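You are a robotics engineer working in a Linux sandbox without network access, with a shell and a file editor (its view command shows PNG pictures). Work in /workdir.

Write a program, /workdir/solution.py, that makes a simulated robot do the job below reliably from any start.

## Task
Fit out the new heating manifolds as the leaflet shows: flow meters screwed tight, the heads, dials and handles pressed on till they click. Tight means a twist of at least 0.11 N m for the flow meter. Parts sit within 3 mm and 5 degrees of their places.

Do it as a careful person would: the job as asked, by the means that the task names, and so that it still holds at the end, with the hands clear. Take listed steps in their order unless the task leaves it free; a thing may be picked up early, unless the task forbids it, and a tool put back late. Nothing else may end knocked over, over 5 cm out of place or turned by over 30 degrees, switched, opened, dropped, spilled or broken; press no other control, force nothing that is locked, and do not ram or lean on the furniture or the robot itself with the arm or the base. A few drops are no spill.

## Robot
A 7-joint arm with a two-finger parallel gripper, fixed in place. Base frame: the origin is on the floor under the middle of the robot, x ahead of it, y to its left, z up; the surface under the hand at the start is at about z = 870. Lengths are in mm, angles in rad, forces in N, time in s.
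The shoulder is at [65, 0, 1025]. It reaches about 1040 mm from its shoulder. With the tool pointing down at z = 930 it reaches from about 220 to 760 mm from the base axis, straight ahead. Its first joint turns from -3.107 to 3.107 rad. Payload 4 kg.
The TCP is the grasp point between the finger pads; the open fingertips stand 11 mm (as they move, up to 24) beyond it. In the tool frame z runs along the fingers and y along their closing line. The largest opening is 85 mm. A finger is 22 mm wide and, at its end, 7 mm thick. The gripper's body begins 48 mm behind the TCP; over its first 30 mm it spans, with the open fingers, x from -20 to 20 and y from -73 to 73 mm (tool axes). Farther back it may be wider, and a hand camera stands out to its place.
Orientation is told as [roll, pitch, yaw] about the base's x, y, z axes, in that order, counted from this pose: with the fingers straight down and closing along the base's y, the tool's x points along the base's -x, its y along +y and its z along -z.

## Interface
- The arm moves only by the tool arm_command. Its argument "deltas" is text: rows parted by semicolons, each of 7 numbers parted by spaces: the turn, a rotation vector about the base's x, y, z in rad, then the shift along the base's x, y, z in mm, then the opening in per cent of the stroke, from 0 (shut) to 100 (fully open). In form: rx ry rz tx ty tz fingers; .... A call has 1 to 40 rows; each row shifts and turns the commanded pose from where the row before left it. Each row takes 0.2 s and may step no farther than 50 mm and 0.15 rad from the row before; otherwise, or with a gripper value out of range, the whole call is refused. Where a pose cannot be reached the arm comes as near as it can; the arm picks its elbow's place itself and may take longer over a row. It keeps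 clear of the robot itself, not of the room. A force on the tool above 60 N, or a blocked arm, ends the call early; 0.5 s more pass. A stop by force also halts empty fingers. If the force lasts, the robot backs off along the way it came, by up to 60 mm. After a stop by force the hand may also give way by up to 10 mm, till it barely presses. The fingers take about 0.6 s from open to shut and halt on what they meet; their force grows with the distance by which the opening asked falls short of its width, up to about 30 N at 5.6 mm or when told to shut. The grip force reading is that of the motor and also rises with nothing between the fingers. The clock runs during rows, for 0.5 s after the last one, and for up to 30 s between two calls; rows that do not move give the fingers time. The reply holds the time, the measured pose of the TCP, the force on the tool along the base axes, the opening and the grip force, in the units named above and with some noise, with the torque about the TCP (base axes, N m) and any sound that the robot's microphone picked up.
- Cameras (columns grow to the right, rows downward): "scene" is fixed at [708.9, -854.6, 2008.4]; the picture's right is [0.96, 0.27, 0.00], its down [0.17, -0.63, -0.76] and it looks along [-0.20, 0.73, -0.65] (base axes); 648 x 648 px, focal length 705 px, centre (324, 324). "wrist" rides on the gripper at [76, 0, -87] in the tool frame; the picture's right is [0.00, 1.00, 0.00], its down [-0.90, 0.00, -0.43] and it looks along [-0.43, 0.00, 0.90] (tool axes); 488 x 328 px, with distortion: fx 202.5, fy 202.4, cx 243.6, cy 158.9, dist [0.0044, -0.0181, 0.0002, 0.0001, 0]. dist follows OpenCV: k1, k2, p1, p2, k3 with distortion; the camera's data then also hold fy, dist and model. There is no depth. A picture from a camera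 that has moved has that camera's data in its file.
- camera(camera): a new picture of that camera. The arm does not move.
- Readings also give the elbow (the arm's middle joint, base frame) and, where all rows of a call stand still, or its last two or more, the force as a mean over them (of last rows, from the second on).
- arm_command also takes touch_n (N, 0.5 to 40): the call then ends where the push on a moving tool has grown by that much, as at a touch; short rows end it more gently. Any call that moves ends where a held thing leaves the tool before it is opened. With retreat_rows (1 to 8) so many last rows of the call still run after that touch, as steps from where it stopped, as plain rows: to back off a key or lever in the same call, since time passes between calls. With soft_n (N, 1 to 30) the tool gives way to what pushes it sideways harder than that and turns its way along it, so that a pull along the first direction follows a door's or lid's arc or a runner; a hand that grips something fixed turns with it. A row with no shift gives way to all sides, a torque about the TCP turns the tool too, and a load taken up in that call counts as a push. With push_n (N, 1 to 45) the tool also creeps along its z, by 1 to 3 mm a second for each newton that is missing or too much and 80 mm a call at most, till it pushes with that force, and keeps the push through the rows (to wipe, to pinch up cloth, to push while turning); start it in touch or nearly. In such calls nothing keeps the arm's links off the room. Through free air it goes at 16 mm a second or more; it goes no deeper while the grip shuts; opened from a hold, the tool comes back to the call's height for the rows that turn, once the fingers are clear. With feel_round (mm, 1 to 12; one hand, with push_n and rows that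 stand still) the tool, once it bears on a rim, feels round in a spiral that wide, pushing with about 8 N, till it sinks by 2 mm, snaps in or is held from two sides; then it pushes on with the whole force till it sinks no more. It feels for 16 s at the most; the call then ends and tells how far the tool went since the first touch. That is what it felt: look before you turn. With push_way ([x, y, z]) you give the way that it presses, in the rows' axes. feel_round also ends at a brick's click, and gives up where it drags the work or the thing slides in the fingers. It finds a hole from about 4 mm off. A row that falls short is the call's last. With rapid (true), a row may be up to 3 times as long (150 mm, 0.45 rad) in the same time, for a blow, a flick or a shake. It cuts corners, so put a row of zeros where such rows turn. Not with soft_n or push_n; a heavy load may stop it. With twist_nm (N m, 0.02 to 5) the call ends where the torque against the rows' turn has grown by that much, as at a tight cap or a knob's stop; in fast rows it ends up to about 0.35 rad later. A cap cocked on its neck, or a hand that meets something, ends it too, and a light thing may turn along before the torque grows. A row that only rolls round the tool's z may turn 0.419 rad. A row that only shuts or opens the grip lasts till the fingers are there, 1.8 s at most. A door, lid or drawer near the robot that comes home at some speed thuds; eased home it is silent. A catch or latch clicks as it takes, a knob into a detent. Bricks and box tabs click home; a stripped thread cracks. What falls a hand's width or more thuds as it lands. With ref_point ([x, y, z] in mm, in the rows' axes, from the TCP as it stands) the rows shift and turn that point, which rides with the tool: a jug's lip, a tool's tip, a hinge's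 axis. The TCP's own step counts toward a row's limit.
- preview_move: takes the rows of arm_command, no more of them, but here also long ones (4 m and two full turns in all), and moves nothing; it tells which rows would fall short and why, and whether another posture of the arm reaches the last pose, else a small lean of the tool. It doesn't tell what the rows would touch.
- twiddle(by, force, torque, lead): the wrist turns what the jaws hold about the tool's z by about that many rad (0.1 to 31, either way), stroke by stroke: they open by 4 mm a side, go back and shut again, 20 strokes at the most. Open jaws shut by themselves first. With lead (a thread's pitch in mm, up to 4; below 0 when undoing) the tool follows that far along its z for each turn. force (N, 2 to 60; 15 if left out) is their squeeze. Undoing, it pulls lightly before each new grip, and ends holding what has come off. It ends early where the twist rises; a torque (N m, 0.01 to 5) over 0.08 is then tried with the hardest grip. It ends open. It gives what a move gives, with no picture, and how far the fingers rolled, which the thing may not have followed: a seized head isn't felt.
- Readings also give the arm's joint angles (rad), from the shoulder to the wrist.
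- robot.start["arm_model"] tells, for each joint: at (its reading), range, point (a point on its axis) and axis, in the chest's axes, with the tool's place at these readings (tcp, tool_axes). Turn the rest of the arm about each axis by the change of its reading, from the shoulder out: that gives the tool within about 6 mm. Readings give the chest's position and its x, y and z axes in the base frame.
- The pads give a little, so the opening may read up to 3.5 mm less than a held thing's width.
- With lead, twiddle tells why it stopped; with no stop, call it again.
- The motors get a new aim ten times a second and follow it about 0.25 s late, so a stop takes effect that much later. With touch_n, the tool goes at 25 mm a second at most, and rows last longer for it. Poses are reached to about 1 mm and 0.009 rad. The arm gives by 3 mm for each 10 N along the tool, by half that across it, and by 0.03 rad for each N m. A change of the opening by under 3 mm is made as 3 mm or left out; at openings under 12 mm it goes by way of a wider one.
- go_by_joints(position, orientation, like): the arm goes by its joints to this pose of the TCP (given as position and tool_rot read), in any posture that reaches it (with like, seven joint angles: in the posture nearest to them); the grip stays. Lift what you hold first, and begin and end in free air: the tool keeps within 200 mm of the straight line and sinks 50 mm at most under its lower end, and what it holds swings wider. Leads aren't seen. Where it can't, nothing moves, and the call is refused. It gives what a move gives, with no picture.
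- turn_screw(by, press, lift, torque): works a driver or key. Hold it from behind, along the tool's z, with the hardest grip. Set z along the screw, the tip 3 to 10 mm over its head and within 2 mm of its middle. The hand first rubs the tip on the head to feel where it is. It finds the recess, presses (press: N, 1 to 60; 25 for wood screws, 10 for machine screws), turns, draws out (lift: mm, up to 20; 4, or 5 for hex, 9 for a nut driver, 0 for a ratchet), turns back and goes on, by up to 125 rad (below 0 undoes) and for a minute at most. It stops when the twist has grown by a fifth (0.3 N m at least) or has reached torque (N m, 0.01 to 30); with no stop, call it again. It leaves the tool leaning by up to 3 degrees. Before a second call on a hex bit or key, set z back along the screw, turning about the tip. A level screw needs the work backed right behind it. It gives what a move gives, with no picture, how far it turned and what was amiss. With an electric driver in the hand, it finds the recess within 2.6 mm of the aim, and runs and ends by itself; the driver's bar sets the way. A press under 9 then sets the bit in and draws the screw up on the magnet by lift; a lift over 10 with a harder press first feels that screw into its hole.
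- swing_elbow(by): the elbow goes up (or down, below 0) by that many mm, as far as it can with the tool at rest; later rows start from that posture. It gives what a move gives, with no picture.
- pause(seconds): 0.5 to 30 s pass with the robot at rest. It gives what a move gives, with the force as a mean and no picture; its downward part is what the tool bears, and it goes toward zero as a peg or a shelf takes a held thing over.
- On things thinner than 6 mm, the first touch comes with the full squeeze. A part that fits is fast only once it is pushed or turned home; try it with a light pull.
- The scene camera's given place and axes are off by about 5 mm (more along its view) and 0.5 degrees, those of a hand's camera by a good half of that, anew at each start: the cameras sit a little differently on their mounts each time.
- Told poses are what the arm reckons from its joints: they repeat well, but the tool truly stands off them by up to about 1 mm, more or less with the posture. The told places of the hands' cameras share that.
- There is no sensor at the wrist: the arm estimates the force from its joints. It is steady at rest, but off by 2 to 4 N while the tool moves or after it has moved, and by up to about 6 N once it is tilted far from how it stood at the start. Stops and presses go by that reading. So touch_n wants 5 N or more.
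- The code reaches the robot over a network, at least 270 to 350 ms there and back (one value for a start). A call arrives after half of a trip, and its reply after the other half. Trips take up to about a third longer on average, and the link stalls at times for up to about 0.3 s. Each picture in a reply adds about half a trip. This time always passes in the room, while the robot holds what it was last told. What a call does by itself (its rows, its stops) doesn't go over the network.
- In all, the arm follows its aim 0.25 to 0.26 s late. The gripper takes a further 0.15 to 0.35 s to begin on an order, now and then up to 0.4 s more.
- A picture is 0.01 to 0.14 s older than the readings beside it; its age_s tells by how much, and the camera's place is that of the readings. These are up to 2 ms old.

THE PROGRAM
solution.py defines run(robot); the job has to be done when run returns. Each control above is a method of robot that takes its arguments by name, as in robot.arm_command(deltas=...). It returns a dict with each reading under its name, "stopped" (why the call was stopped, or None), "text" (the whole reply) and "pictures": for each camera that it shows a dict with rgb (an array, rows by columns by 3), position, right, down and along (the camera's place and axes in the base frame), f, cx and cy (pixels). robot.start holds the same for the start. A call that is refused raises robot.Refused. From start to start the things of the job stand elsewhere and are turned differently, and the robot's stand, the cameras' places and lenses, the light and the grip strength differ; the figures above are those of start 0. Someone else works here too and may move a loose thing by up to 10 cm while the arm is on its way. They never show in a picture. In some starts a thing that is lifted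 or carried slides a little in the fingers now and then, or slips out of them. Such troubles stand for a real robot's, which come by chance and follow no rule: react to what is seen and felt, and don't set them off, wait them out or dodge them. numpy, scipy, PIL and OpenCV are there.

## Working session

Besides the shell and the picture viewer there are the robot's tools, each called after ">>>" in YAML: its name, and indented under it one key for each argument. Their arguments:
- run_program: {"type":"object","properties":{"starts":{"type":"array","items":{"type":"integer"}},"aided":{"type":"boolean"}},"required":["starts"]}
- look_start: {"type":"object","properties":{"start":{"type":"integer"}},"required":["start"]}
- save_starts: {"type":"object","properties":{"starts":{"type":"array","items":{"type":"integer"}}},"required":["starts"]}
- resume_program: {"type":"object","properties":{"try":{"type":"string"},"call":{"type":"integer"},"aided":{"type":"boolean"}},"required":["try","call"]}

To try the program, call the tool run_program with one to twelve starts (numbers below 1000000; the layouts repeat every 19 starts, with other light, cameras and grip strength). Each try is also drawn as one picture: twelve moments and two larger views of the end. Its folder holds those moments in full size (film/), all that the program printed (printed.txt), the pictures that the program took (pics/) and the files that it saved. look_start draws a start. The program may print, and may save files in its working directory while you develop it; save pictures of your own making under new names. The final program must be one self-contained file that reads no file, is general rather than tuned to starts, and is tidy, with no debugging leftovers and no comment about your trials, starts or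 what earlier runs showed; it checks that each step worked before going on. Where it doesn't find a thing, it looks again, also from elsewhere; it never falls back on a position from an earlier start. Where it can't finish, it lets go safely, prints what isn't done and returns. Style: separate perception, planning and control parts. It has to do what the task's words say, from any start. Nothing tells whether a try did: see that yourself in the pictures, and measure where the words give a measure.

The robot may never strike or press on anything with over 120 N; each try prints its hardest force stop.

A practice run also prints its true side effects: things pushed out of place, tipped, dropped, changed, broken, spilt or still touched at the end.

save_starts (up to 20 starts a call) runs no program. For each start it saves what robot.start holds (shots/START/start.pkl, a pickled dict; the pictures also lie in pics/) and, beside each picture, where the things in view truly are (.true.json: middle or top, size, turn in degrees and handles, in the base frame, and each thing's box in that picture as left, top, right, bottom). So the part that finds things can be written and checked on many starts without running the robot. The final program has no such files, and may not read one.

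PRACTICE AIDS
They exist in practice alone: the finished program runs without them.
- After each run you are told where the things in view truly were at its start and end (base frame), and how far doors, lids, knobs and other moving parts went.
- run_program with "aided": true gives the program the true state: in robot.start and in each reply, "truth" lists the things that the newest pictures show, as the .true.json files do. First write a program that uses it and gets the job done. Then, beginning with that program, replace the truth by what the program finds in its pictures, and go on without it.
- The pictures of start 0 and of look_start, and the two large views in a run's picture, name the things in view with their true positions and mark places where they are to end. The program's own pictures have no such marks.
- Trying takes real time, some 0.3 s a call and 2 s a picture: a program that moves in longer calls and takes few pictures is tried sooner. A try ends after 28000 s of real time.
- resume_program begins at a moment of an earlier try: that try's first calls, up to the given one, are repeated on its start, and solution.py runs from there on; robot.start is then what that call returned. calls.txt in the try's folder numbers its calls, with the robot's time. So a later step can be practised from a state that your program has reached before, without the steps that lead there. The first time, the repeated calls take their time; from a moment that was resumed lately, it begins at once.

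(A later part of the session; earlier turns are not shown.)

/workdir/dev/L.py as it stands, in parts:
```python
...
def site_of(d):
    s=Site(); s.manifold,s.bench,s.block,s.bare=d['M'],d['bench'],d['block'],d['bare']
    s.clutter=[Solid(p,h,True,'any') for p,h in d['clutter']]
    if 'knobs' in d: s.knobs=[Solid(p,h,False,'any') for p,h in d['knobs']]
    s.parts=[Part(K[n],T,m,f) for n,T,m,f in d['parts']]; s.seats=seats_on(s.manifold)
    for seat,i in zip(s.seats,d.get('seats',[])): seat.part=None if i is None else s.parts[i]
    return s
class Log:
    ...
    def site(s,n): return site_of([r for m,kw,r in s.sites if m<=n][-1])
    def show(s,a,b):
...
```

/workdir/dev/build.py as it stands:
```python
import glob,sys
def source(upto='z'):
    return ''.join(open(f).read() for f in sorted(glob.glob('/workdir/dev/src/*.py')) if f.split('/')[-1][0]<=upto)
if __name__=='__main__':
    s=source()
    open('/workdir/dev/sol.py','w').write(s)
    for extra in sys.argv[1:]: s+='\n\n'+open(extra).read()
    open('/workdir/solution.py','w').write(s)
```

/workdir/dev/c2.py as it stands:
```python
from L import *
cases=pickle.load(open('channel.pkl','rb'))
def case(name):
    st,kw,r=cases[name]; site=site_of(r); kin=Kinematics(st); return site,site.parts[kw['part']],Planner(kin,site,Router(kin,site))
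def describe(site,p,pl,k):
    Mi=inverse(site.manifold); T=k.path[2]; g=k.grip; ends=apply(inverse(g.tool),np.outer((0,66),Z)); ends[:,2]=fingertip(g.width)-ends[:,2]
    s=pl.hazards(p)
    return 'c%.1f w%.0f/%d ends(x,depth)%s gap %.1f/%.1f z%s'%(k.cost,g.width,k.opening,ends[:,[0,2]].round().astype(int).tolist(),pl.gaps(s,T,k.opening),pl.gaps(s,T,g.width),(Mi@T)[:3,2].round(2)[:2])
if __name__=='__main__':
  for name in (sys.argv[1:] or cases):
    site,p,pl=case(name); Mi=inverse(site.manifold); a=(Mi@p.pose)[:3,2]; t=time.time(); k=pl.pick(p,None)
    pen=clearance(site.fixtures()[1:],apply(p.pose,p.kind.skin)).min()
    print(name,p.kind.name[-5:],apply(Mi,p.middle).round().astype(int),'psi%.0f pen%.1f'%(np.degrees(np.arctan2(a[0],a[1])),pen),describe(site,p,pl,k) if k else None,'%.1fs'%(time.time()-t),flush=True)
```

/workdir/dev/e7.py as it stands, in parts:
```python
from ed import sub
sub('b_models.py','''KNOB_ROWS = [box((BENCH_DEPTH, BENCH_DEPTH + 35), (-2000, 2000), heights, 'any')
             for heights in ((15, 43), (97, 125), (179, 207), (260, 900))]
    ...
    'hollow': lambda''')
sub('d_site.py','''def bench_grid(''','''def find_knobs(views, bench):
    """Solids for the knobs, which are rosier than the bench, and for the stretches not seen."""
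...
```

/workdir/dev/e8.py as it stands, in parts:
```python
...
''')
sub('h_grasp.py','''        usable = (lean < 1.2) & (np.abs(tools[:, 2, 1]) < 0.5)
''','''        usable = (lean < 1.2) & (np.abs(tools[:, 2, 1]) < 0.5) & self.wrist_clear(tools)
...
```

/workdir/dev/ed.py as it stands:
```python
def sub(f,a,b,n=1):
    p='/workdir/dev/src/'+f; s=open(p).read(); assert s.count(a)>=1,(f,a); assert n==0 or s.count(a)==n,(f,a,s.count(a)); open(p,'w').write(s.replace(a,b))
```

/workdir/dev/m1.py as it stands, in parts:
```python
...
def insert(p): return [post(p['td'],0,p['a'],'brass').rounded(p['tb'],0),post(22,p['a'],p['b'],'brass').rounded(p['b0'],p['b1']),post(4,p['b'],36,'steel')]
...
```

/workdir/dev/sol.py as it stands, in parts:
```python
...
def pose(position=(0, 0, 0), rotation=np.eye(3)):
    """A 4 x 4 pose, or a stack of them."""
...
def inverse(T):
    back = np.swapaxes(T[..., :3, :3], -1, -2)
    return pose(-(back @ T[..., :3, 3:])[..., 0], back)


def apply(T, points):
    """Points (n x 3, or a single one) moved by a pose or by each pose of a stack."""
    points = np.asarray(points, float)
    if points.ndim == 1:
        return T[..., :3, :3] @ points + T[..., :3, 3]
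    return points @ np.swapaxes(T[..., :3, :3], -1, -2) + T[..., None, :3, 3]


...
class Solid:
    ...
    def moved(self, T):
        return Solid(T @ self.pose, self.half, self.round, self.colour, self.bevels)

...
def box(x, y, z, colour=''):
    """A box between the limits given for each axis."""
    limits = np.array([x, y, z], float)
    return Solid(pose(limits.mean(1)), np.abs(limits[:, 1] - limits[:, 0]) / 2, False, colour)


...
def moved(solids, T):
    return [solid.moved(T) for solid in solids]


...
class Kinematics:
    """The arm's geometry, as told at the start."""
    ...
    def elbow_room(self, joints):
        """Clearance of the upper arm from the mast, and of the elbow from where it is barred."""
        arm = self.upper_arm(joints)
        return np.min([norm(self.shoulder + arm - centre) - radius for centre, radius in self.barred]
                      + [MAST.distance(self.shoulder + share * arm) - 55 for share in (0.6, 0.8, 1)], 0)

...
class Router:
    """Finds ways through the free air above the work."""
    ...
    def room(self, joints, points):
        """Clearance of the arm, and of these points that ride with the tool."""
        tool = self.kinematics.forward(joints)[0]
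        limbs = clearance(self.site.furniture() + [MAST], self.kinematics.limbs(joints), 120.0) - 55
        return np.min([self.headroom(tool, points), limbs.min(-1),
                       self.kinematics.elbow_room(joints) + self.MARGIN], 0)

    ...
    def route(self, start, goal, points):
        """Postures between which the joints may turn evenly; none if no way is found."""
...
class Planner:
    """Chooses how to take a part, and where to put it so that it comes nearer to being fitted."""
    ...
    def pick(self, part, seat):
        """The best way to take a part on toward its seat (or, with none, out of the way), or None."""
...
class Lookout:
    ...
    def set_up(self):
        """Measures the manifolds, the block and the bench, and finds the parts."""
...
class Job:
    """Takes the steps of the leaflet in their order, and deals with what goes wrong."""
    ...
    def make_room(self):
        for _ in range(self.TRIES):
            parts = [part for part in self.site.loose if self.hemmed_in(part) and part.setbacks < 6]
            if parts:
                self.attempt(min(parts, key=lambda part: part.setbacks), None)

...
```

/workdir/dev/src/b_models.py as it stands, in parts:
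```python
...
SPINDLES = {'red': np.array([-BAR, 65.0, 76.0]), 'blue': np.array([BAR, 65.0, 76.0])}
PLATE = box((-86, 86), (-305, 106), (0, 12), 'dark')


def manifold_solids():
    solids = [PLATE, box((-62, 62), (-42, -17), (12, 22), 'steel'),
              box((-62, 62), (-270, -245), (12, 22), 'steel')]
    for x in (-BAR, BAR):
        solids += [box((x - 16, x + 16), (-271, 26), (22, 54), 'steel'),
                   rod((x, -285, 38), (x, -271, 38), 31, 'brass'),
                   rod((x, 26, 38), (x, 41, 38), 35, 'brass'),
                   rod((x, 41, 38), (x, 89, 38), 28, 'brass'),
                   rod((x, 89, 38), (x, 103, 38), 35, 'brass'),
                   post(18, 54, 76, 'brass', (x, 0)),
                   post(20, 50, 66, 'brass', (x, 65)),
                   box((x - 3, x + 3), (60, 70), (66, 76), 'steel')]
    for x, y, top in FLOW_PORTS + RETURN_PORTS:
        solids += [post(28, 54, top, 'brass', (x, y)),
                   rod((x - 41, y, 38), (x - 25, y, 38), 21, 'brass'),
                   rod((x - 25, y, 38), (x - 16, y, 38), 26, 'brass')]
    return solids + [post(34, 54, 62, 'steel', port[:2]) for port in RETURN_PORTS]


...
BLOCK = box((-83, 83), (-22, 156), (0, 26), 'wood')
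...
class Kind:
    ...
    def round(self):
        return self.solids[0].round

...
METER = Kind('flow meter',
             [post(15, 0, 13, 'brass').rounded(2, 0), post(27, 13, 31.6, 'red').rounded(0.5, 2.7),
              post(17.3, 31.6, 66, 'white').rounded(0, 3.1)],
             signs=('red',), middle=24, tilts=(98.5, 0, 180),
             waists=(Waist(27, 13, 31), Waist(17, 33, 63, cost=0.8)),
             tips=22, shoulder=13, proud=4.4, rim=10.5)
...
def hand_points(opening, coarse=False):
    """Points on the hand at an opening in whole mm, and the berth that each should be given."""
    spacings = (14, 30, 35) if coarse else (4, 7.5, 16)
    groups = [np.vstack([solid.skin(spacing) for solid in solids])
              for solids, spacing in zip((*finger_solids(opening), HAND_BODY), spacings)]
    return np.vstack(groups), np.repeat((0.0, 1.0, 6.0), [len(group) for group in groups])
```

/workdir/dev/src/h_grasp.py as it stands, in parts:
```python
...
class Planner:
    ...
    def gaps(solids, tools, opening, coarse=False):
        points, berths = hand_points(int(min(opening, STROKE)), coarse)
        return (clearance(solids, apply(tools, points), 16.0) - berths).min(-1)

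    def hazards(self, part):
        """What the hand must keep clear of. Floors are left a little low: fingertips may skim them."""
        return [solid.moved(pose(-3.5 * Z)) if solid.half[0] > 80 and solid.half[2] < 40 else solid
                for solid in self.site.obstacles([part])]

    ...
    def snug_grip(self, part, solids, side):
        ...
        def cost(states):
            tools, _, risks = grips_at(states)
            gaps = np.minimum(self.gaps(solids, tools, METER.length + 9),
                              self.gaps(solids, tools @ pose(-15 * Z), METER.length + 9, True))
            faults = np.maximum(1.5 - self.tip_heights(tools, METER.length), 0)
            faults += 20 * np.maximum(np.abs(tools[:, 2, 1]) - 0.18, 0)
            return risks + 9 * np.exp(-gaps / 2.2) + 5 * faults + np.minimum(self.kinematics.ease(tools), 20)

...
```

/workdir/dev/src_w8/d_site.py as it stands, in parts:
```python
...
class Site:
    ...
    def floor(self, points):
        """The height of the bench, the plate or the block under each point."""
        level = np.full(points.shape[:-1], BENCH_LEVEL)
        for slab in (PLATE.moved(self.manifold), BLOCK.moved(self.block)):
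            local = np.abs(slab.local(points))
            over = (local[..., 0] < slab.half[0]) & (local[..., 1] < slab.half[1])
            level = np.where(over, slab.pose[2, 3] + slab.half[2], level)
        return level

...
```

```bash
cd /workdir/dev && export OMP_NUM_THREADS=1 && cat > /tmp/e.py <<'E'
import sys; sys.path.insert(0,'/workdir/dev')
from ed import sub
sub('b_models.py','''PLATE = box((-86, 86), (-305, 106), (0, 12), 'dark')
''','''PLATE = box((-86, 86), (-305, 106), (0, 12), 'dark')
BRACKETS = [box((-62, 62), span, (12, 22), 'steel') for span in ((-42, -17), (-270, -245))]
''')
sub('b_models.py','''    solids = [PLATE, box((-62, 62), (-42, -17), (12, 22), 'steel'),
              box((-62, 62), (-270, -245), (12, 22), 'steel')]
''','''    solids = [PLATE, *BRACKETS]
''')
sub('d_site.py','''        """The height of the bench, the plate or the block under each point."""''','''        """The height of the bench, or of the slab that lies on it, under each point."""''')
sub('d_site.py','''(PLATE.moved(self.manifold), BLOCK.moved(self.block))''','''moved([PLATE, *BRACKETS], self.manifold) + [BLOCK.moved(self.block)]''')
sub('h_grasp.py','''solid.half[0] > 80 and''','''solid.half[0] > 60 and''')
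sub('h_grasp.py','''            gaps = np.minimum(self.gaps(solids, tools, METER.length + 9),
                              self.gaps(solids, tools @ pose(-15 * Z), METER.length + 9, True))
''','''            gaps = np.min([self.gaps(solids, tools @ pose(-back * Z), METER.length + play)
                           for back, play in ((0, 0), (0, 9), (12, 9))], 0)
''')
E
python /tmp/e.py && python build.py rec.py && timeout 500 python c2.py 017_0:48 017_12:52 019_12:52 017_12:54 017_14:120 017_17:100 017_5:51 019_17:100 019_17:622 020_35:130 021_38:73 021_42:73 021_43:51 021_50:75 021_52:128 021_54:162
```

```text
017_0:48 meter [ 0 13 27] psi-14 pen5.4 c13.5 w66/82 ends(x,depth)[[1, 6], [-4, 4]] gap 6.0/6.1 z[-0.04 -0.13] 5.2s
017_12:52 meter [ 4 13 27] psi-32 pen3.5 None 1.5s
019_12:52 meter [ 3 13 27] psi-32 pen3.8 c31.9 w66/75 ends(x,depth)[[7, 6], [-8, -6]] gap 0.6/1.0 z[-0.01  0.04] 1.5s
017_12:54 meter [ -5 103  27] psi-166 pen6.2 c15.1 w27/36 ends(x,depth)[[14, 9], [-50, -8]] gap 4.2/3.3 z[ 0.44 -0.25] 1.8s
017_14:120 meter [  -8 -154   27] psi2 pen1.2 c20.0 w66/75 ends(x,depth)[[4, 12], [1, 4]] gap 1.0/1.0 z[-0.08 -0.03] 1.9s
017_17:100 meter [-4 24 27] psi-169 pen-1.0 c17.2 w66/82 ends(x,depth)[[1, 16], [-3, -2]] gap 4.3/4.4 z[-0.01 -0.13] 1.3s
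017_5:51 meter [ 1 24 27] psi26 pen6.1 c16.4 w66/82 ends(x,depth)[[-7, 8], [9, 4]] gap 4.1/3.9 z[ 0.1  -0.13] 1.4s
019_17:100 meter [-4 24 27] psi-170 pen-1.5 c17.2 w66/82 ends(x,depth)[[0, 16], [-4, -2]] gap 4.0/4.4 z[-0.01 -0.12] 1.3s
019_17:622 meter [-11  83  27] psi-180 pen2.5 c13.9 w66/82 ends(x,depth)[[-6, 6], [-6, 6]] gap 8.5/6.8 z[0.   0.02] 1.3s
020_35:130 meter [-3 10 27] psi-8 pen2.5 c13.1 w66/82 ends(x,depth)[[0, 6], [-2, 4]] gap 6.1/5.9 z[-0.04 -0.13] 1.2s
021_38:73 meter [ 0 13 27] psi-14 pen5.8 c13.7 w66/82 ends(x,depth)[[2, 6], [-3, 4]] gap 6.2/6.0 z[-0.06 -0.14] 3.8s
021_42:73 meter [ 8 11 27] psi-3 pen3.4 c13.3 w66/82 ends(x,depth)[[2, 6], [1, 5]] gap 6.1/6.2 z[ 0.03 -0.13] 1.2s
021_43:51 meter [ 1 24 27] psi26 pen6.4 c16.4 w66/82 ends(x,depth)[[7, 8], [-9, 4]] gap 4.0/4.0 z[ 0.1  -0.13] 1.4s
021_50:75 meter [ 4 13 27] psi-32 pen3.0 c20.7 w66/82 ends(x,depth)[[-10, 8], [10, 4]] gap 2.8/2.7 z[-0.05 -0.12] 1.5s
021_52:128 meter [  -8 -154   27] psi2 pen1.4 c19.5 w66/75 ends(x,depth)[[4, 11], [2, 4]] gap 1.2/1.3 z[-0.07 -0.03] 2.2s
021_54:162 meter [-2 10 27] psi-8 pen2.1 c13.1 w66/82 ends(x,depth)[[0, 6], [-2, 4]] gap 5.9/6.0 z[-0.04 -0.13] 1.4s
```

```bash
cd /workdir/dev && cat > room_only.py <<'E'
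def _work(self):
    self.lookout.set_up(); self.make_room()
Job.work=_work
E
python build.py room_only.py rec.py
```

```text
(no output)
```

>>> run_program:
  starts: [57,62,69,71,74,88]

```text
start 57: the program ran to its end; ended at 320 s after 134 calls; force stops 0; side effects: none; picture: runs/022_start57/film.png
truly, at the start (base frame, mm): valve insert middle [292.0, 478.0, 888.0], turned 49.0 degrees; valve insert middle [146.0, 354.0, 888.0], turned -173.0 degrees; valve insert middle [-51.0, 535.0, 888.0], turned -155.0 degrees; valve insert middle [-30.0, 510.0, 881.0], turned 36.0 degrees; flow meter middle [238.0, 302.0, 895.0], turned 149.0 degrees; valve head middle [629.0, -11.0, 890.0], turned 9.0 degrees; flow meter middle [190.0, 396.0, 883.0], turned 149.0 degrees; valve head middle [600.0, 171.0, 890.0], turned 51.0 degrees; flow meter middle [226.0, 505.0, 883.0], turned 142.0 degrees; valve head middle [680.0, 77.0, 890.0], turned 174.0 degrees; flow meter middle [332.0, 425.0, 883.0], turned 19.0 degrees; valve head middle [511.0, 326.0, 890.0], turned -133.0 degrees; dial thermometer middle [11.0, 589.0, 886.0], turned -47.0 degrees; wing handle middle [703.0, -171.0, 878.0], turned 109.0 degrees; dial thermometer middle [102.0, 582.0, 886.0], turned -70.0 degrees; wing handle middle [786.0, 69.0, 878.0], turned -126.0 degrees
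truly, at the end (base frame, mm): valve insert middle [292.0, 478.0, 888.0], turned 49.0 degrees; valve insert middle [146.0, 354.0, 888.0], turned -173.0 degrees; valve insert middle [-51.0, 535.0, 888.0], turned -155.0 degrees; valve insert middle [-30.0, 510.0, 881.0], turned 36.0 degrees; flow meter middle [415.0, 364.0, 883.0], turned -105.0 degrees; valve head middle [629.0, -11.0, 890.0], turned 9.0 degrees; flow meter middle [580.0, -113.0, 883.0], turned 13.0 degrees; valve head middle [600.0, 171.0, 890.0], turned 51.0 degrees; flow meter middle [226.0, 505.0, 883.0], turned 142.0 degrees; valve head middle [680.0, 77.0, 890.0], turned 174.0 degrees; flow meter middle [332.0, 425.0, 883.0], turned 19.0 degrees; valve head middle [511.0, 326.0, 890.0], turned -133.0 degrees; dial thermometer middle [11.0, 589.0, 886.0], turned -47.0 degrees; wing handle middle [703.0, -171.0, 878.0], turned 109.0 degrees; dial thermometer middle [102.0, 582.0, 886.0], turned -70.0 degrees; wing handle middle [786.0, 69.0, 878.0], turned -126.0 degrees
Not fitted: valve insert, valve insert, valve insert, valve insert, valve head, valve head, valve head, valve head, flow meter, flow meter, flow meter, flow meter, blue dial, red dial, blue handle, red handle.

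start 62: the program ran to its end; ended at 234 s after 106 calls; force stops 0; side effects: none; picture: runs/022_start62/film.png
truly, at the start (base frame, mm): valve insert middle [678.0, 156.0, 888.0], turned 159.0 degrees; valve insert middle [529.0, 288.0, 888.0], turned 153.0 degrees; valve insert middle [711.0, 319.0, 888.0], turned -17.0 degrees; valve insert middle [580.0, 305.0, 888.0], turned -31.0 degrees; flow meter middle [377.0, 365.0, 883.0], turned -79.0 degrees; valve head middle [653.0, 49.0, 890.0], turned 169.0 degrees; flow meter middle [375.0, 133.0, 883.0], turned -93.0 degrees; valve head middle [676.0, -172.0, 890.0], turned 87.0 degrees; flow meter middle [489.0, 205.0, 895.0], turned 64.0 degrees; valve head middle [548.0, -230.0, 890.0], turned -77.0 degrees; flow meter middle [618.0, 496.0, 883.0], turned -70.0 degrees; valve head middle [725.0, -291.0, 890.0], turned -1.0 degrees; dial thermometer middle [533.0, 528.0, 890.0], turned 5.0 degrees; wing handle middle [532.0, -363.0, 878.0], turned 48.0 degrees; dial thermometer middle [429.0, 568.0, 886.0], turned 28.0 degrees; wing handle middle [468.0, -275.0, 878.0], turned -33.0 degrees
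truly, at the end (base frame, mm): valve insert middle [678.0, 156.0, 888.0], turned 159.0 degrees; valve insert middle [529.0, 288.0, 888.0], turned 153.0 degrees; valve insert middle [711.0, 319.0, 888.0], turned -17.0 degrees; valve insert middle [580.0, 305.0, 888.0], turned -31.0 degrees; flow meter middle [377.0, 365.0, 883.0], turned -79.0 degrees; valve head middle [653.0, 49.0, 890.0], turned 169.0 degrees; flow meter middle [648.0, -62.0, 883.0], turned -44.0 degrees; valve head middle [676.0, -172.0, 890.0], turned 87.0 degrees; flow meter middle [431.0, -441.0, 883.0], turned -6.0 degrees; valve head middle [548.0, -230.0, 890.0], turned -77.0 degrees; flow meter middle [618.0, 496.0, 883.0], turned -70.0 degrees; valve head middle [725.0, -291.0, 890.0], turned -1.0 degrees; dial thermometer middle [533.0, 528.0, 890.0], turned 5.0 degrees; wing handle middle [532.0, -363.0, 878.0], turned 48.0 degrees; dial thermometer middle [429.0, 568.0, 886.0], turned 28.0 degrees; wing handle middle [468.0, -275.0, 878.0], turned -33.0 degrees
Not fitted: valve insert, valve insert, valve insert, valve insert, valve head, valve head, valve head, valve head, flow meter, flow meter, flow meter, flow meter, blue dial, red dial, blue handle, red handle.

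start 69: the program ran to its end; ended at 535 s after 224 calls; force stops 0; side effects: none; picture: runs/022_start69/film.png
truly, at the start (base frame, mm): valve insert middle [516.0, 306.0, 888.0], turned -70.0 degrees; valve insert middle [713.0, 158.0, 888.0], turned -98.0 degrees; valve insert middle [658.0, 351.0, 888.0], turned -139.0 degrees; valve insert middle [640.0, 211.0, 888.0], turned -97.0 degrees; flow meter middle [413.0, 272.0, 895.0], turned -86.0 degrees; valve head middle [508.0, -335.0, 890.0], turned 167.0 degrees; flow meter middle [477.0, 267.0, 895.0], turned -104.0 degrees; valve head middle [648.0, -304.0, 890.0], turned 104.0 degrees; flow meter middle [662.0, 489.0, 883.0], turned -39.0 degrees; valve head middle [429.0, -411.0, 890.0], turned 78.0 degrees; flow meter middle [483.0, 194.0, 895.0], turned 122.0 degrees; valve head middle [659.0, -41.0, 890.0], turned 100.0 degrees; dial thermometer middle [684.0, 434.0, 886.0], turned 93.0 degrees; wing handle middle [663.0, -141.0, 878.0], turned 69.0 degrees; dial thermometer middle [421.0, 568.0, 886.0], turned 77.0 degrees; wing handle middle [583.0, -123.0, 878.0], turned 116.0 degrees
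truly, at the end (base frame, mm): valve insert middle [516.0, 306.0, 888.0], turned -70.0 degrees; valve insert middle [713.0, 158.0, 888.0], turned -98.0 degrees; valve insert middle [658.0, 351.0, 888.0], turned -139.0 degrees; valve insert middle [640.0, 211.0, 888.0], turned -97.0 degrees; flow meter middle [643.0, 64.0, 883.0], turned -143.0 degrees; valve head middle [508.0, -335.0, 890.0], turned 167.0 degrees; flow meter middle [439.0, -235.0, 883.0], turned -44.0 degrees; valve head middle [648.0, -304.0, 890.0], turned 104.0 degrees; flow meter middle [662.0, 489.0, 883.0], turned -39.0 degrees; flow meter middle [538.0, -237.0, 883.0], turned -76.0 degrees; valve head middle [659.0, -41.0, 890.0], turned 100.0 degrees; dial thermometer middle [684.0, 434.0, 886.0], turned 93.0 degrees; wing handle middle [663.0, -141.0, 878.0], turned 69.0 degrees; dial thermometer middle [421.0, 568.0, 886.0], turned 77.0 degrees; brackets drawer middle [846.0, 154.0, 1063.0], slid to 0.0 (shut 0.0, open 160.0); blocks drawer middle [846.0, 18.0, 1063.0], slid to 0.0 (shut 0.0, open 160.0)
truly, parts that move: brackets drawer slides from 0 (shut) to 160 (open) mm: 0 at the start, 0 to 0 on the way, 0 at the end; blocks drawer slides from 0 (shut) to 160 (open) mm: 0 at the start, 0 to 0 on the way, 0 at the end
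Not fitted: valve insert, valve insert, valve insert, valve insert, valve head, valve head, valve head, valve head, flow meter, flow meter, flow meter, flow meter, blue dial, red dial, blue handle, red handle.

start 71: the program ran to its end; ended at 327 s after 147 calls; force stops 0; side effects: none; picture: runs/022_start71/film.png
truly, at the start (base frame, mm): valve insert middle [445.0, 561.0, 888.0], turned -31.0 degrees; valve insert middle [328.0, 171.0, 888.0], turned -149.0 degrees; valve insert middle [667.0, 201.0, 888.0], turned -17.0 degrees; valve insert middle [591.0, 142.0, 888.0], turned 174.0 degrees; flow meter middle [508.0, 297.0, 883.0], turned 165.0 degrees; valve head middle [343.0, -180.0, 890.0], turned 149.0 degrees; flow meter middle [538.0, 108.0, 883.0], turned 10.0 degrees; valve head middle [364.0, -342.0, 890.0], turned 75.0 degrees; flow meter middle [426.0, 28.0, 895.0], turned 87.0 degrees; valve head middle [440.0, -173.0, 890.0], turned -30.0 degrees; flow meter middle [539.0, 409.0, 883.0], turned 63.0 degrees; valve head middle [444.0, -272.0, 890.0], turned -89.0 degrees; dial thermometer middle [336.0, 277.0, 886.0], turned -112.0 degrees; wing handle middle [525.0, -253.0, 878.0], turned -10.0 degrees; dial thermometer middle [367.0, 590.0, 886.0], turned 109.0 degrees; wing handle middle [459.0, -414.0, 878.0], turned -97.0 degrees
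truly, at the end (base frame, mm): valve insert middle [445.0, 561.0, 888.0], turned -31.0 degrees; valve insert middle [328.0, 171.0, 888.0], turned -149.0 degrees; valve insert middle [667.0, 201.0, 888.0], turned -17.0 degrees; valve insert middle [591.0, 142.0, 888.0], turned 174.0 degrees; flow meter middle [591.0, 23.0, 883.0], turned 144.0 degrees; valve head middle [343.0, -180.0, 890.0], turned 149.0 degrees; flow meter middle [594.0, -93.0, 883.0], turned -170.0 degrees; valve head middle [364.0, -342.0, 890.0], turned 75.0 degrees; flow meter middle [588.0, -180.0, 883.0], turned -75.0 degrees; valve head middle [370.0, -524.0, 896.0], turned -109.0 degrees; flow meter middle [539.0, 409.0, 883.0], turned 63.0 degrees; valve head middle [444.0, -272.0, 890.0], turned -89.0 degrees; dial thermometer middle [336.0, 277.0, 886.0], turned -112.0 degrees; wing handle middle [525.0, -253.0, 878.0], turned -10.0 degrees; dial thermometer middle [367.0, 590.0, 886.0], turned 109.0 degrees; wing handle middle [459.0, -414.0, 878.0], turned -97.0 degrees
Not fitted: valve insert, valve insert, valve insert, valve insert, valve head, valve head, valve head, valve head, flow meter, flow meter, flow meter, flow meter, blue dial, red dial, blue handle, red handle.

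start 74: the program ran to its end; ended at 376 s after 165 calls; force stops 0; side effects: none; picture: runs/022_start74/film.png
truly, at the start (base frame, mm): valve insert middle [667.0, -49.0, 888.0], turned -31.0 degrees; valve insert middle [384.0, 49.0, 888.0], turned -124.0 degrees; valve insert middle [376.0, 145.0, 888.0], turned -126.0 degrees; valve insert middle [712.0, 55.0, 888.0], turned -145.0 degrees; flow meter middle [478.0, -12.0, 895.0], turned -101.0 degrees; valve head middle [384.0, -356.0, 890.0], turned 115.0 degrees; flow meter middle [601.0, -85.0, 883.0], turned -99.0 degrees; valve head middle [650.0, -264.0, 890.0], turned -147.0 degrees; flow meter middle [595.0, 2.0, 883.0], turned -54.0 degrees; valve head middle [487.0, -565.0, 890.0], turned -12.0 degrees; flow meter middle [548.0, 322.0, 883.0], turned 7.0 degrees; valve head middle [531.0, -371.0, 890.0], turned 72.0 degrees; dial thermometer middle [663.0, 158.0, 886.0], turned -150.0 degrees; wing handle middle [583.0, -525.0, 878.0], turned 58.0 degrees; dial thermometer middle [390.0, 364.0, 886.0], turned -97.0 degrees; wing handle middle [422.0, -494.0, 878.0], turned 174.0 degrees
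truly, at the end (base frame, mm): valve insert middle [667.0, -49.0, 888.0], turned -31.0 degrees; valve insert middle [384.0, 49.0, 888.0], turned -124.0 degrees; valve insert middle [376.0, 145.0, 888.0], turned -126.0 degrees; valve insert middle [712.0, 55.0, 888.0], turned -145.0 degrees; flow meter middle [632.0, 38.0, 883.0], turned -169.0 degrees; valve head middle [393.0, -410.0, 890.0], turned 23.0 degrees; flow meter middle [408.0, 199.0, 916.0], turned 145.0 degrees; valve head middle [650.0, -264.0, 890.0], turned -147.0 degrees; flow meter middle [547.0, 199.0, 916.0], turned -88.0 degrees; valve head middle [487.0, -565.0, 890.0], turned -12.0 degrees; flow meter middle [548.0, 322.0, 883.0], turned 7.0 degrees; valve head middle [522.0, -428.0, 896.0], turned 50.0 degrees; dial thermometer middle [663.0, 158.0, 886.0], turned -150.0 degrees; wing handle middle [583.0, -525.0, 878.0], turned 58.0 degrees; dial thermometer middle [390.0, 364.0, 886.0], turned -97.0 degrees; wing handle middle [422.0, -494.0, 878.0], turned 174.0 degrees
Not fitted: valve insert, valve insert, valve insert, valve insert, valve head, valve head, valve head, valve head, flow meter, flow meter, flow meter, flow meter, blue dial, red dial, blue handle, red handle.

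start 88: the program ran to its end; ended at 389 s after 170 calls; force stops 0; side effects: none; picture: runs/022_start88/film.png
truly, at the start (base frame, mm): valve insert middle [516.0, 306.0, 888.0], turned -70.0 degrees; valve insert middle [713.0, 158.0, 888.0], turned -98.0 degrees; valve insert middle [658.0, 351.0, 888.0], turned -139.0 degrees; valve insert middle [640.0, 211.0, 888.0], turned -97.0 degrees; flow meter middle [413.0, 272.0, 895.0], turned -86.0 degrees; valve head middle [508.0, -335.0, 890.0], turned 167.0 degrees; flow meter middle [477.0, 267.0, 895.0], turned -104.0 degrees; valve head middle [648.0, -304.0, 890.0], turned 104.0 degrees; flow meter middle [662.0, 489.0, 883.0], turned -39.0 degrees; valve head middle [429.0, -411.0, 890.0], turned 78.0 degrees; flow meter middle [483.0, 194.0, 895.0], turned 122.0 degrees; valve head middle [659.0, -41.0, 890.0], turned 100.0 degrees; dial thermometer middle [684.0, 434.0, 886.0], turned 93.0 degrees; wing handle middle [663.0, -141.0, 878.0], turned 69.0 degrees; dial thermometer middle [421.0, 568.0, 886.0], turned 77.0 degrees; wing handle middle [583.0, -123.0, 878.0], turned 116.0 degrees
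truly, at the end (base frame, mm): valve insert middle [516.0, 306.0, 888.0], turned -70.0 degrees; valve insert middle [713.0, 158.0, 888.0], turned -98.0 degrees; valve insert middle [658.0, 351.0, 888.0], turned -139.0 degrees; valve insert middle [640.0, 211.0, 888.0], turned -97.0 degrees; flow meter middle [541.0, -234.0, 883.0], turned -68.0 degrees; valve head middle [508.0, -335.0, 890.0], turned 167.0 degrees; flow meter middle [422.0, -237.0, 883.0], turned -46.0 degrees; valve head middle [648.0, -304.0, 890.0], turned 104.0 degrees; flow meter middle [662.0, 489.0, 883.0], turned -39.0 degrees; valve head middle [429.0, -411.0, 890.0], turned 78.0 degrees; flow meter middle [635.0, 69.0, 883.0], turned 180.0 degrees; valve head middle [659.0, -41.0, 890.0], turned 100.0 degrees; dial thermometer middle [684.0, 434.0, 886.0], turned 93.0 degrees; wing handle middle [663.0, -141.0, 878.0], turned 69.0 degrees; dial thermometer middle [421.0, 568.0, 886.0], turned 77.0 degrees; wing handle middle [426.0, -546.0, 878.0], turned -61.0 degrees
Not fitted: valve insert, valve insert, valve insert, valve insert, valve head, valve head, valve head, valve head, flow meter, flow meter, flow meter, flow meter, blue dial, red dial, blue handle, red handle.
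```

```bash
cd /workdir/runs && for d in 022_*; do echo == $d; cut -c1-170 $d/trace.txt | grep -v "inhand same\|lowered [-0-2]"; done
```

```text
== 022_start57
84 199s SEARCH flow meter meter[39,125,14] t90 m0.89; meter[134,165,15] t99 m0.94; meter[0,13,27] t99 m0.93
84 199s setup 19s [-130.1  -99.5] clutter [[-97, 571]] 690 missing ['flow meter'] 16 red handle[141,46,12] t180 m0.37
87 210s plan meter[40,125,14] t90 m0.96  c15.1 w66/75 sl99 lean9 -> flat98 [-77, -536] 3.6s
94 227s   reach  short 1.2
108 254s plan meter[1,13,27] t99 m0.88  c13.7 w66/82 sl92 lean8 -> flat98 [197, -76] 3.5s
117 277s   reach  short 0.4
134 319s END cpu 29 ['valve insert', 'valve insert', 'valve insert', 'valve insert', 'valve head', 'valve head', 'valve head', 'valve head', 'flow meter', 'flow meter', '
== 022_start62
48 110s setup 11s [-132.   -99.5] clutter [[-97, 571]] 673 missing [] 16 
51 124s plan meter[1,24,27] t99 m0.79  c16.4 w66/82 sl94 lean10 -> flat98 [-74, -640] 2.6s
58 139s   reach  short 0.9
65 153s   inhand MOVED [-0.4  0.3 -1.3] [ -1. -15.   3.] 
65 153s   REPLAN flat [-74, -640, 17]
77 175s plan meter[-108,-31,14] t99 m0.84  c12.4 w66/82 sl98 lean0 -> flat98 [170, -199] 1.2s
86 197s   reach  short 1.4
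103 227s   TROUBLE in advance Trouble the red dial is not where it was at [-25, 45, 131] []
106 233s END cpu 21 ['valve insert', 'valve insert', 'valve insert', 'valve insert', 'valve head', 'valve head', 'valve head', 'valve head', 'flow meter', 'flow meter', '
== 022_start69
49 130s setup 35s [-131.9  -99.5] clutter [[-100, 585]] 646 missing [] 16 
51 141s plan blue handle[101,-295,6] t90 m0.96  NONE 0.6s
51 141s   TROUBLE in advance Trouble the blue handle is hard to get at; others go first at [47, -273, 115] []
56 151s plan meter[4,13,27] t99 m0.84  NONE 2.3s
56 151s   TROUBLE in advance Trouble the flow meter is hard to get at; others go first at [-36, -34, 124] []
60 165s plan meter[-5,104,27] t99 m0.88  c15.2 w27/36 sl105 lean30 -> flat98 [-30, -379] 2.1s
70 190s   reach  short 0.4
89 227s plan meter[-71,108,26] t98 m0.91  c13.7 w27/43 sl120 lean22 -> flat98 [46, -420] 1.6s
90 232s   TROUBLE in advance Trouble no way through the air at [-13, 109, 133] ['take', 'reach_for']
97 245s plan blue handle[101,-295,7] t90 m0.84  NONE 0.1s
97 245s   SHOVE [10. 17.  0.] 2.6s
115 290s plan meter[4,14,27] t99 m0.88  c21.1 w66/82 sl92 lean10 -> flat98 [79, -388] 1.7s
115 290s   SHOVE None 9.5s
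122 316s   reach  short 0.9
144 365s plan meter[-71,108,26] t98 m0.81  c13.8 w27/43 sl105 lean7 -> flat98 [158, -76] 1.3s
145 369s   TROUBLE in advance Trouble no way through the air at [-92, 75, 135] ['take', 'reach_for']
151 381s plan blue handle[105,-288,7] t90 m0.90  c16.3 w54/63 sl90 lean0 -> flat90 [-48, -711] 0.3s
162 403s   reach  short 1.0
181 445s plan meter[-71,109,21] t98 m0.88  c14.2 w27/43 sl120 lean23 -> flat98 [158, -76] 1.5s
183 452s   TROUBLE in advance Trouble no way through the air at [-103, 162, 132] ['take', 'reach_for']
187 460s plan meter[-72,108,25] t95 m0.85  c14.3 w27/43 sl135 lean40 -> flat98 [158, -76] 1.3s
189 464s   TROUBLE in advance Trouble no way through the air at [-41, 141, 137] ['take', 'reach_for']
202 489s plan meter[-71,108,26] t99 m0.88  c14.4 w27/43 sl105 lean11 -> flat98 [158, -76] 1.3s
210 508s   reach  short 0.9
224 535s END cpu 84 ['valve insert', 'valve insert', 'valve insert', 'valve insert', 'valve head', 'valve head', 'valve head', 'valve head', 'flow meter', 'flow meter', '
== 022_start71
51 116s setup 11s [-132.   -99.5] clutter [[-97, 569]] 685 missing [] 16 
53 127s plan head[5,-347,19] t90 m0.92  c6.6 w40/56 sl75 lean15 -> flat0 [-62, -700] 1.2s
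61 144s   reach  short 0.4
70 162s   lowered 8.2 
77 175s plan meter[82,121,14] t99 m0.93  c13.1 w27/43 sl105 lean12 -> flat98 [158, -183] 1.7s
85 195s   reach  short 0.6
99 220s plan meter[-8,-154,27] t99 m0.83  c19.6 w66/75 sl97 lean4 -> flat98 [179, -328] 2.0s
105 234s   reach  short 0.6
120 266s plan meter[104,-74,14] t98 m0.96  c13.7 w27/36 sl105 lean12 -> flat98 [158, -236] 0.4s
131 291s   reach  short 0.8
147 326s END cpu 21 ['valve insert', 'valve insert', 'valve insert', 'valve insert', 'valve head', 'valve head', 'valve head', 'valve head', 'flow meter', 'flow meter', '
== 022_start74
51 123s setup 12s [-132.   -99.5] clutter [[-95, 568]] 687 missing [] 16 
53 135s plan head[46,-342,20] t90 m0.88  c6.8 w40/56 sl45 lean46 -> flat0 [38, -400] 3.1s
62 160s   reach  short 0.9
81 196s plan head[-102,-327,20] t90 m0.90  c6.7 w40/56 sl75 lean15 -> flat0 [-62, -380] 1.0s
87 208s   TROUBLE in advance Trouble the valve head is not where it was at [-93, -344, 81] ['take', 'reach_for']
90 214s plan meter[118,-49,14] t98 m0.96  c9.8 w27/43 sl75 lean26 -> hole0 [-75, 227] 1.1s
98 232s   reach  short 0.9
114 265s plan meter[-4,24,27] t98 m0.89  NONE 1.8s
114 265s   TROUBLE in advance Trouble the flow meter is hard to get at; others go first at [-61, 3, 124] []
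117 271s plan meter[106,36,14] t98 m0.88  c10.4 w17/33 sl75 lean26 -> hole0 [63, 227] 0.3s
123 285s   reach  short 0.7
142 324s plan meter[-4,24,27] t98 m0.85  c17.3 w66/82 sl106 lean7 -> flat98 [170, 40] 1.5s
150 343s   reach  short 0.7
165 376s END cpu 30 ['valve insert', 'valve insert', 'valve insert', 'valve insert', 'valve head', 'valve head', 'valve head', 'valve head', 'flow meter', 'flow meter', '
== 022_start88
48 116s setup 11s [-130.1  -99.5] clutter [[-96, 572]] 673 missing [] 16 
50 127s plan blue handle[100,-295,8] t90 m0.95  NONE 0.5s
50 127s   TROUBLE in advance Trouble the blue handle is hard to get at; others go first at [59, -255, 114] []
53 132s plan meter[4,13,27] t99 m0.91  NONE 2.7s
53 132s   TROUBLE in advance Trouble the flow meter is hard to get at; others go first at [-61, 26, 121] []
55 138s plan meter[-72,107,26] t98 m0.82  c13.3 w66/82 sl91 lean12 -> flat98 [72, -379] 1.8s
61 151s   reach  short 0.9
76 180s plan meter[-7,103,27] t99 m0.95  c15.1 w27/36 sl120 lean35 -> flat98 [-48, -379] 1.8s
86 206s   reach  short 1.1
102 237s plan blue handle[101,-295,8] t90 m0.89  NONE 0.1s
102 237s   SHOVE [26. 15.  0.] 1.9s
117 270s   TROUBLE in advance Trouble the valve head is not where it was at [-76, 14, 127] []
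124 282s plan meter[4,13,27] t98 m0.85  c20.8 w66/82 sl95 lean7 -> flat98 [172, -79] 1.7s
124 282s   SHOVE None 8.9s
131 305s   reach  short 0.9
149 345s plan blue handle[105,-292,8] t90 m0.86  c16.9 w54/70 sl90 lean0 -> flat90 [-46, -712] 0.1s
155 356s   reach  short 0.8
170 389s END cpu 43 ['valve insert', 'valve insert', 'valve insert', 'valve insert', 'valve head', 'valve head', 'valve head', 'valve head', 'flow meter', 'flow meter', '
```

```bash
cd /workdir/dev && export OMP_NUM_THREADS=1 && cat > /tmp/a.py <<'E'
from L import *
L=Log('22_69'); L.show(88,91); L.show(143,146); L.show(180,190)
for n in (89,144,181,187,202):
    kw=[k for m,k,r in L.sites if m==n and k['tag']=='pick'][0]; site=site_of([r for m,k,r in L.sites if m==n and k['tag']=='pick'][0])
    kin=Kinematics(L.start); ro=Router(kin,site); pl=Planner(kin,site,ro); k=pl.pick(site.parts[kw['part']],None)
    last=[r for m,(_,_,r) in L.calls.items() if m<=n+2 and not isinstance(r,str) and 'joint angles' in r][-1]
    q=np.array(last['joint angles']); pts=hand_points(k.opening,True)[0]
    print(n,q.round(2),k.posture.round(2),ro.room(np.array([q,k.posture]),pts).round(1),len(ro.route(q,k.posture,pts)),kin.elbow_room(k.posture))
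E
PYTHONPATH=. python /tmp/a.py
```

```text
Traceback (most recent call last):
  File "/tmp/a.py", line 1, in <module>
    from L import *
  File "/workdir/dev/L.py", line 1, in <module>
    from data import *
  File "/workdir/dev/data.py", line 3, in <module>
    from sol import *
  File "/workdir/dev/sol.py", line 15, in <module>
    import cv2
ModuleNotFoundError: No module named 'cv2'
```

```bash
cd /workdir/dev && export OMP_NUM_THREADS=1 && cp /tmp/a.py a1.py && python a1.py
```

```text
88 go_by_ {} [-13.7 109.2 132.7] z [-0.19 -0.01 -0.98] F [1.9, 0.7, -1.0] w 36.4 {}
89 camera 
90 arm_co {} [-13.4 108.7 132.7] z [-0.19 -0.   -0.98] F [1.9, 0.6, -1.1] w 43.2 {"joints allow a turn about the tool's z of": [5.934, -1.222]}
91 go_by_ {} [  -9.7 -314.2  206.7] z [-0.37  0.14 -0.92] F [2.4, 1.6, -2.1] w 43.2 {}
143 go_by_ {} [-92.1  74.9 134.7] z [-0.41 -0.25 -0.88] F [1.0, -0.7, -1.1] w 74.9 {}
144 camera 
145 arm_co {} [-92.1  75.  134.8] z [-0.41 -0.25 -0.88] F [1.2, -0.7, -1.1] w 42.8 {"joints allow a turn about the tool's z of": [3.84, -3.491]}
146 go_by_ {} [-103.8   44.6  150.2] z [-0.82  0.16 -0.56] F [1.6, 0.3, -0.5] w 42.8 {}
180 go_by_ {} [-102.2  162.4  122.3] z [-0.02  0.26 -0.96] F [-2.2, 0.9, 0.9] w 62.6 {}
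181 camera 
182 arm_co {} [-102.2  162.4  122.3] z [-0.02  0.26 -0.96] F [-2.2, 1.0, 0.9] w 42.8 {"joints allow a turn about the tool's z of": [1.396, -5.934]}
183 arm_co {} [-102.9  161.9  132.2] z [-0.02  0.26 -0.96] F [-1.3, -0.3, -0.9] w 42.8 {"joints allow a turn about the tool's z of": [1.396, -5.934]}
184 go_by_ {} [-146.1  139.6  143.8] z [-0.05  0.02 -1.  ] F [2.2, -1.2, -0.6] w 42.8 {}
185 camera 
186 go_by_ {} [-41.2 141.2 127.4] z [ 0.02  0.48 -0.88] F [-0.3, 0.1, -0.2] w 42.8 {}
187 camera 
188 arm_co {} [-41.5 141.3 127.4] z [ 0.02  0.48 -0.88] F [-0.2, 0.2, -0.1] w 42.8 {"joints allow a turn about the tool's z of": [1.047, -6.283]}
189 arm_co {} [-41.2 141.3 137. ] z [ 0.02  0.48 -0.88] F [1.1, 1.0, 0.4] w 42.8 {"joints allow a turn about the tool's z of": [1.047, -6.283]}
190 go_by_ {} [ 23.3 168.4 149.1] z [ 0.31  0.52 -0.8 ] F [-0.7, 0.3, 0.5] w 42.8 {}
89 [-0.48  0.65 -0.32  0.95  0.13  1.97  1.57] [ 0.76  0.45  0.    1.43  0.09  1.33 -2.28] [30.  25.9] 1 80.44120672011988
144 [ 0.    0.9  -0.62  1.13 -0.19  1.97 -0.46] [ 0.76  0.46  0.    1.43  0.1   1.34 -2.29] [30.  25.2] 2 81.26660046271496
181 [ 0.28  0.35 -0.51  1.66 -0.04  1.01 -1.9 ] [ 0.89  0.62  0.    1.2   0.25  1.6  -2.43] [26.4 26.4] 2 108.073164705421
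187 [ 0.39  0.32 -0.03  1.73 -0.56  0.94 -2.07] [ 0.79  0.48  0.    1.4   0.13  1.38 -2.32] [29.4 23.2] 2 84.31368389357735
202 [ 0.37  0.81 -0.76  1.06  0.4   1.96 -1.33] [0.75 0.45 0.   1.44 0.08 1.32 0.86] [30.  25.4] 2 80.15574011018694
```

```bash
cd /workdir/dev && export OMP_NUM_THREADS=1 && sed -i 's/m<=n+2 and/m<={89:90,144:145,181:183,187:189,202:203}[n] and/; s/L.show(88,91); L.show(143,146); L.show(180,190)//' a1.py && cat >> a1.py <<'E'
    print('   ',[len(ro.route(q,k.posture,pts)) for _ in range(4)], apply(inverse(site.manifold),k.path[:,:3,3]).round().tolist(), kin.low.round(1),kin.high.round(1))
    P=np.linspace(q,k.posture,12); print('   ',ro.room(P,pts).round())
E
python a1.py
```

```text
89 [ 0.09  0.8  -1.02  1.14  0.5   1.63  2.17] [ 0.76  0.45  0.    1.43  0.09  1.33 -2.28] [28.5 25.9] 2 80.44120672011988
    [2, 2, 2, 2] [[-73.0, 124.0, 128.0], [-73.0, 124.0, 88.0], [-72.0, 119.0, 43.0]] [-3.  -2.1 -3.   0.2 -3.   0.2 -3. ] [2.  2.1 3.  2.5 3.  2.  3. ]
    [28. 20. 13.  9.  6.  7.  6.  6.  8. 12. 18. 26.]
144 [ 0.32  0.74 -0.61  1.14  0.24  1.85 -0.14] [ 0.76  0.46  0.    1.43  0.1   1.34 -2.29] [28.2 25.2] 2 81.26660046271496
    [2, 2, 2, 2] [[-72.0, 125.0, 127.0], [-72.0, 125.0, 87.0], [-72.0, 119.0, 43.0]] [-3.  -2.1 -3.   0.2 -3.   0.2 -3. ] [2.  2.1 3.  2.5 3.  2.  3. ]
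    [28. 26. 19. 14. 11. 10. 10. 11. 12. 15. 20. 25.]
181 [ 0.28  0.35 -0.51  1.66 -0.04  1.01 -1.9 ] [ 0.89  0.62  0.    1.2   0.25  1.6  -2.43] [26.4 26.4] 2 108.073164705421
    [2, 2, 2, 2] [[-73.0, 142.0, 130.0], [-73.0, 142.0, 80.0], [-72.0, 126.0, 38.0]] [-3.  -2.1 -3.   0.2 -3.   0.2 -3. ] [2.  2.1 3.  2.5 3.  2.  3. ]
    [26. 24. 21. 19. 16. 14. 13. 12. 13. 16. 20. 26.]
187 [ 0.39  0.32 -0.03  1.73 -0.56  0.94 -2.07] [ 0.79  0.48  0.    1.4   0.13  1.38 -2.32] [29.4 23.2] 2 84.31368389357735
    [2, 2, 2, 2] [[-73.0, 128.0, 126.0], [-73.0, 128.0, 86.0], [-72.0, 120.0, 41.0]] [-3.  -2.1 -3.   0.2 -3.   0.2 -3. ] [2.  2.1 3.  2.5 3.  2.  3. ]
    [29. 25. 21. 17. 14. 12. 12. 12. 14. 16. 19. 23.]
202 [ 0.34  0.84 -0.99  1.18  0.57  1.94 -0.5 ] [0.75 0.45 0.   1.44 0.08 1.32 0.86] [25.3 25.4] 2 80.15574011018694
    [2, 2, 2, 2] [[-72.0, 124.0, 127.0], [-72.0, 124.0, 87.0], [-72.0, 119.0, 43.0]] [-3.  -2.1 -3.   0.2 -3.   0.2 -3. ] [2.  2.1 3.  2.5 3.  2.  3. ]
    [25. 20. 16. 12.  9.  6.  4.  5.  7. 11. 17. 25.]
```

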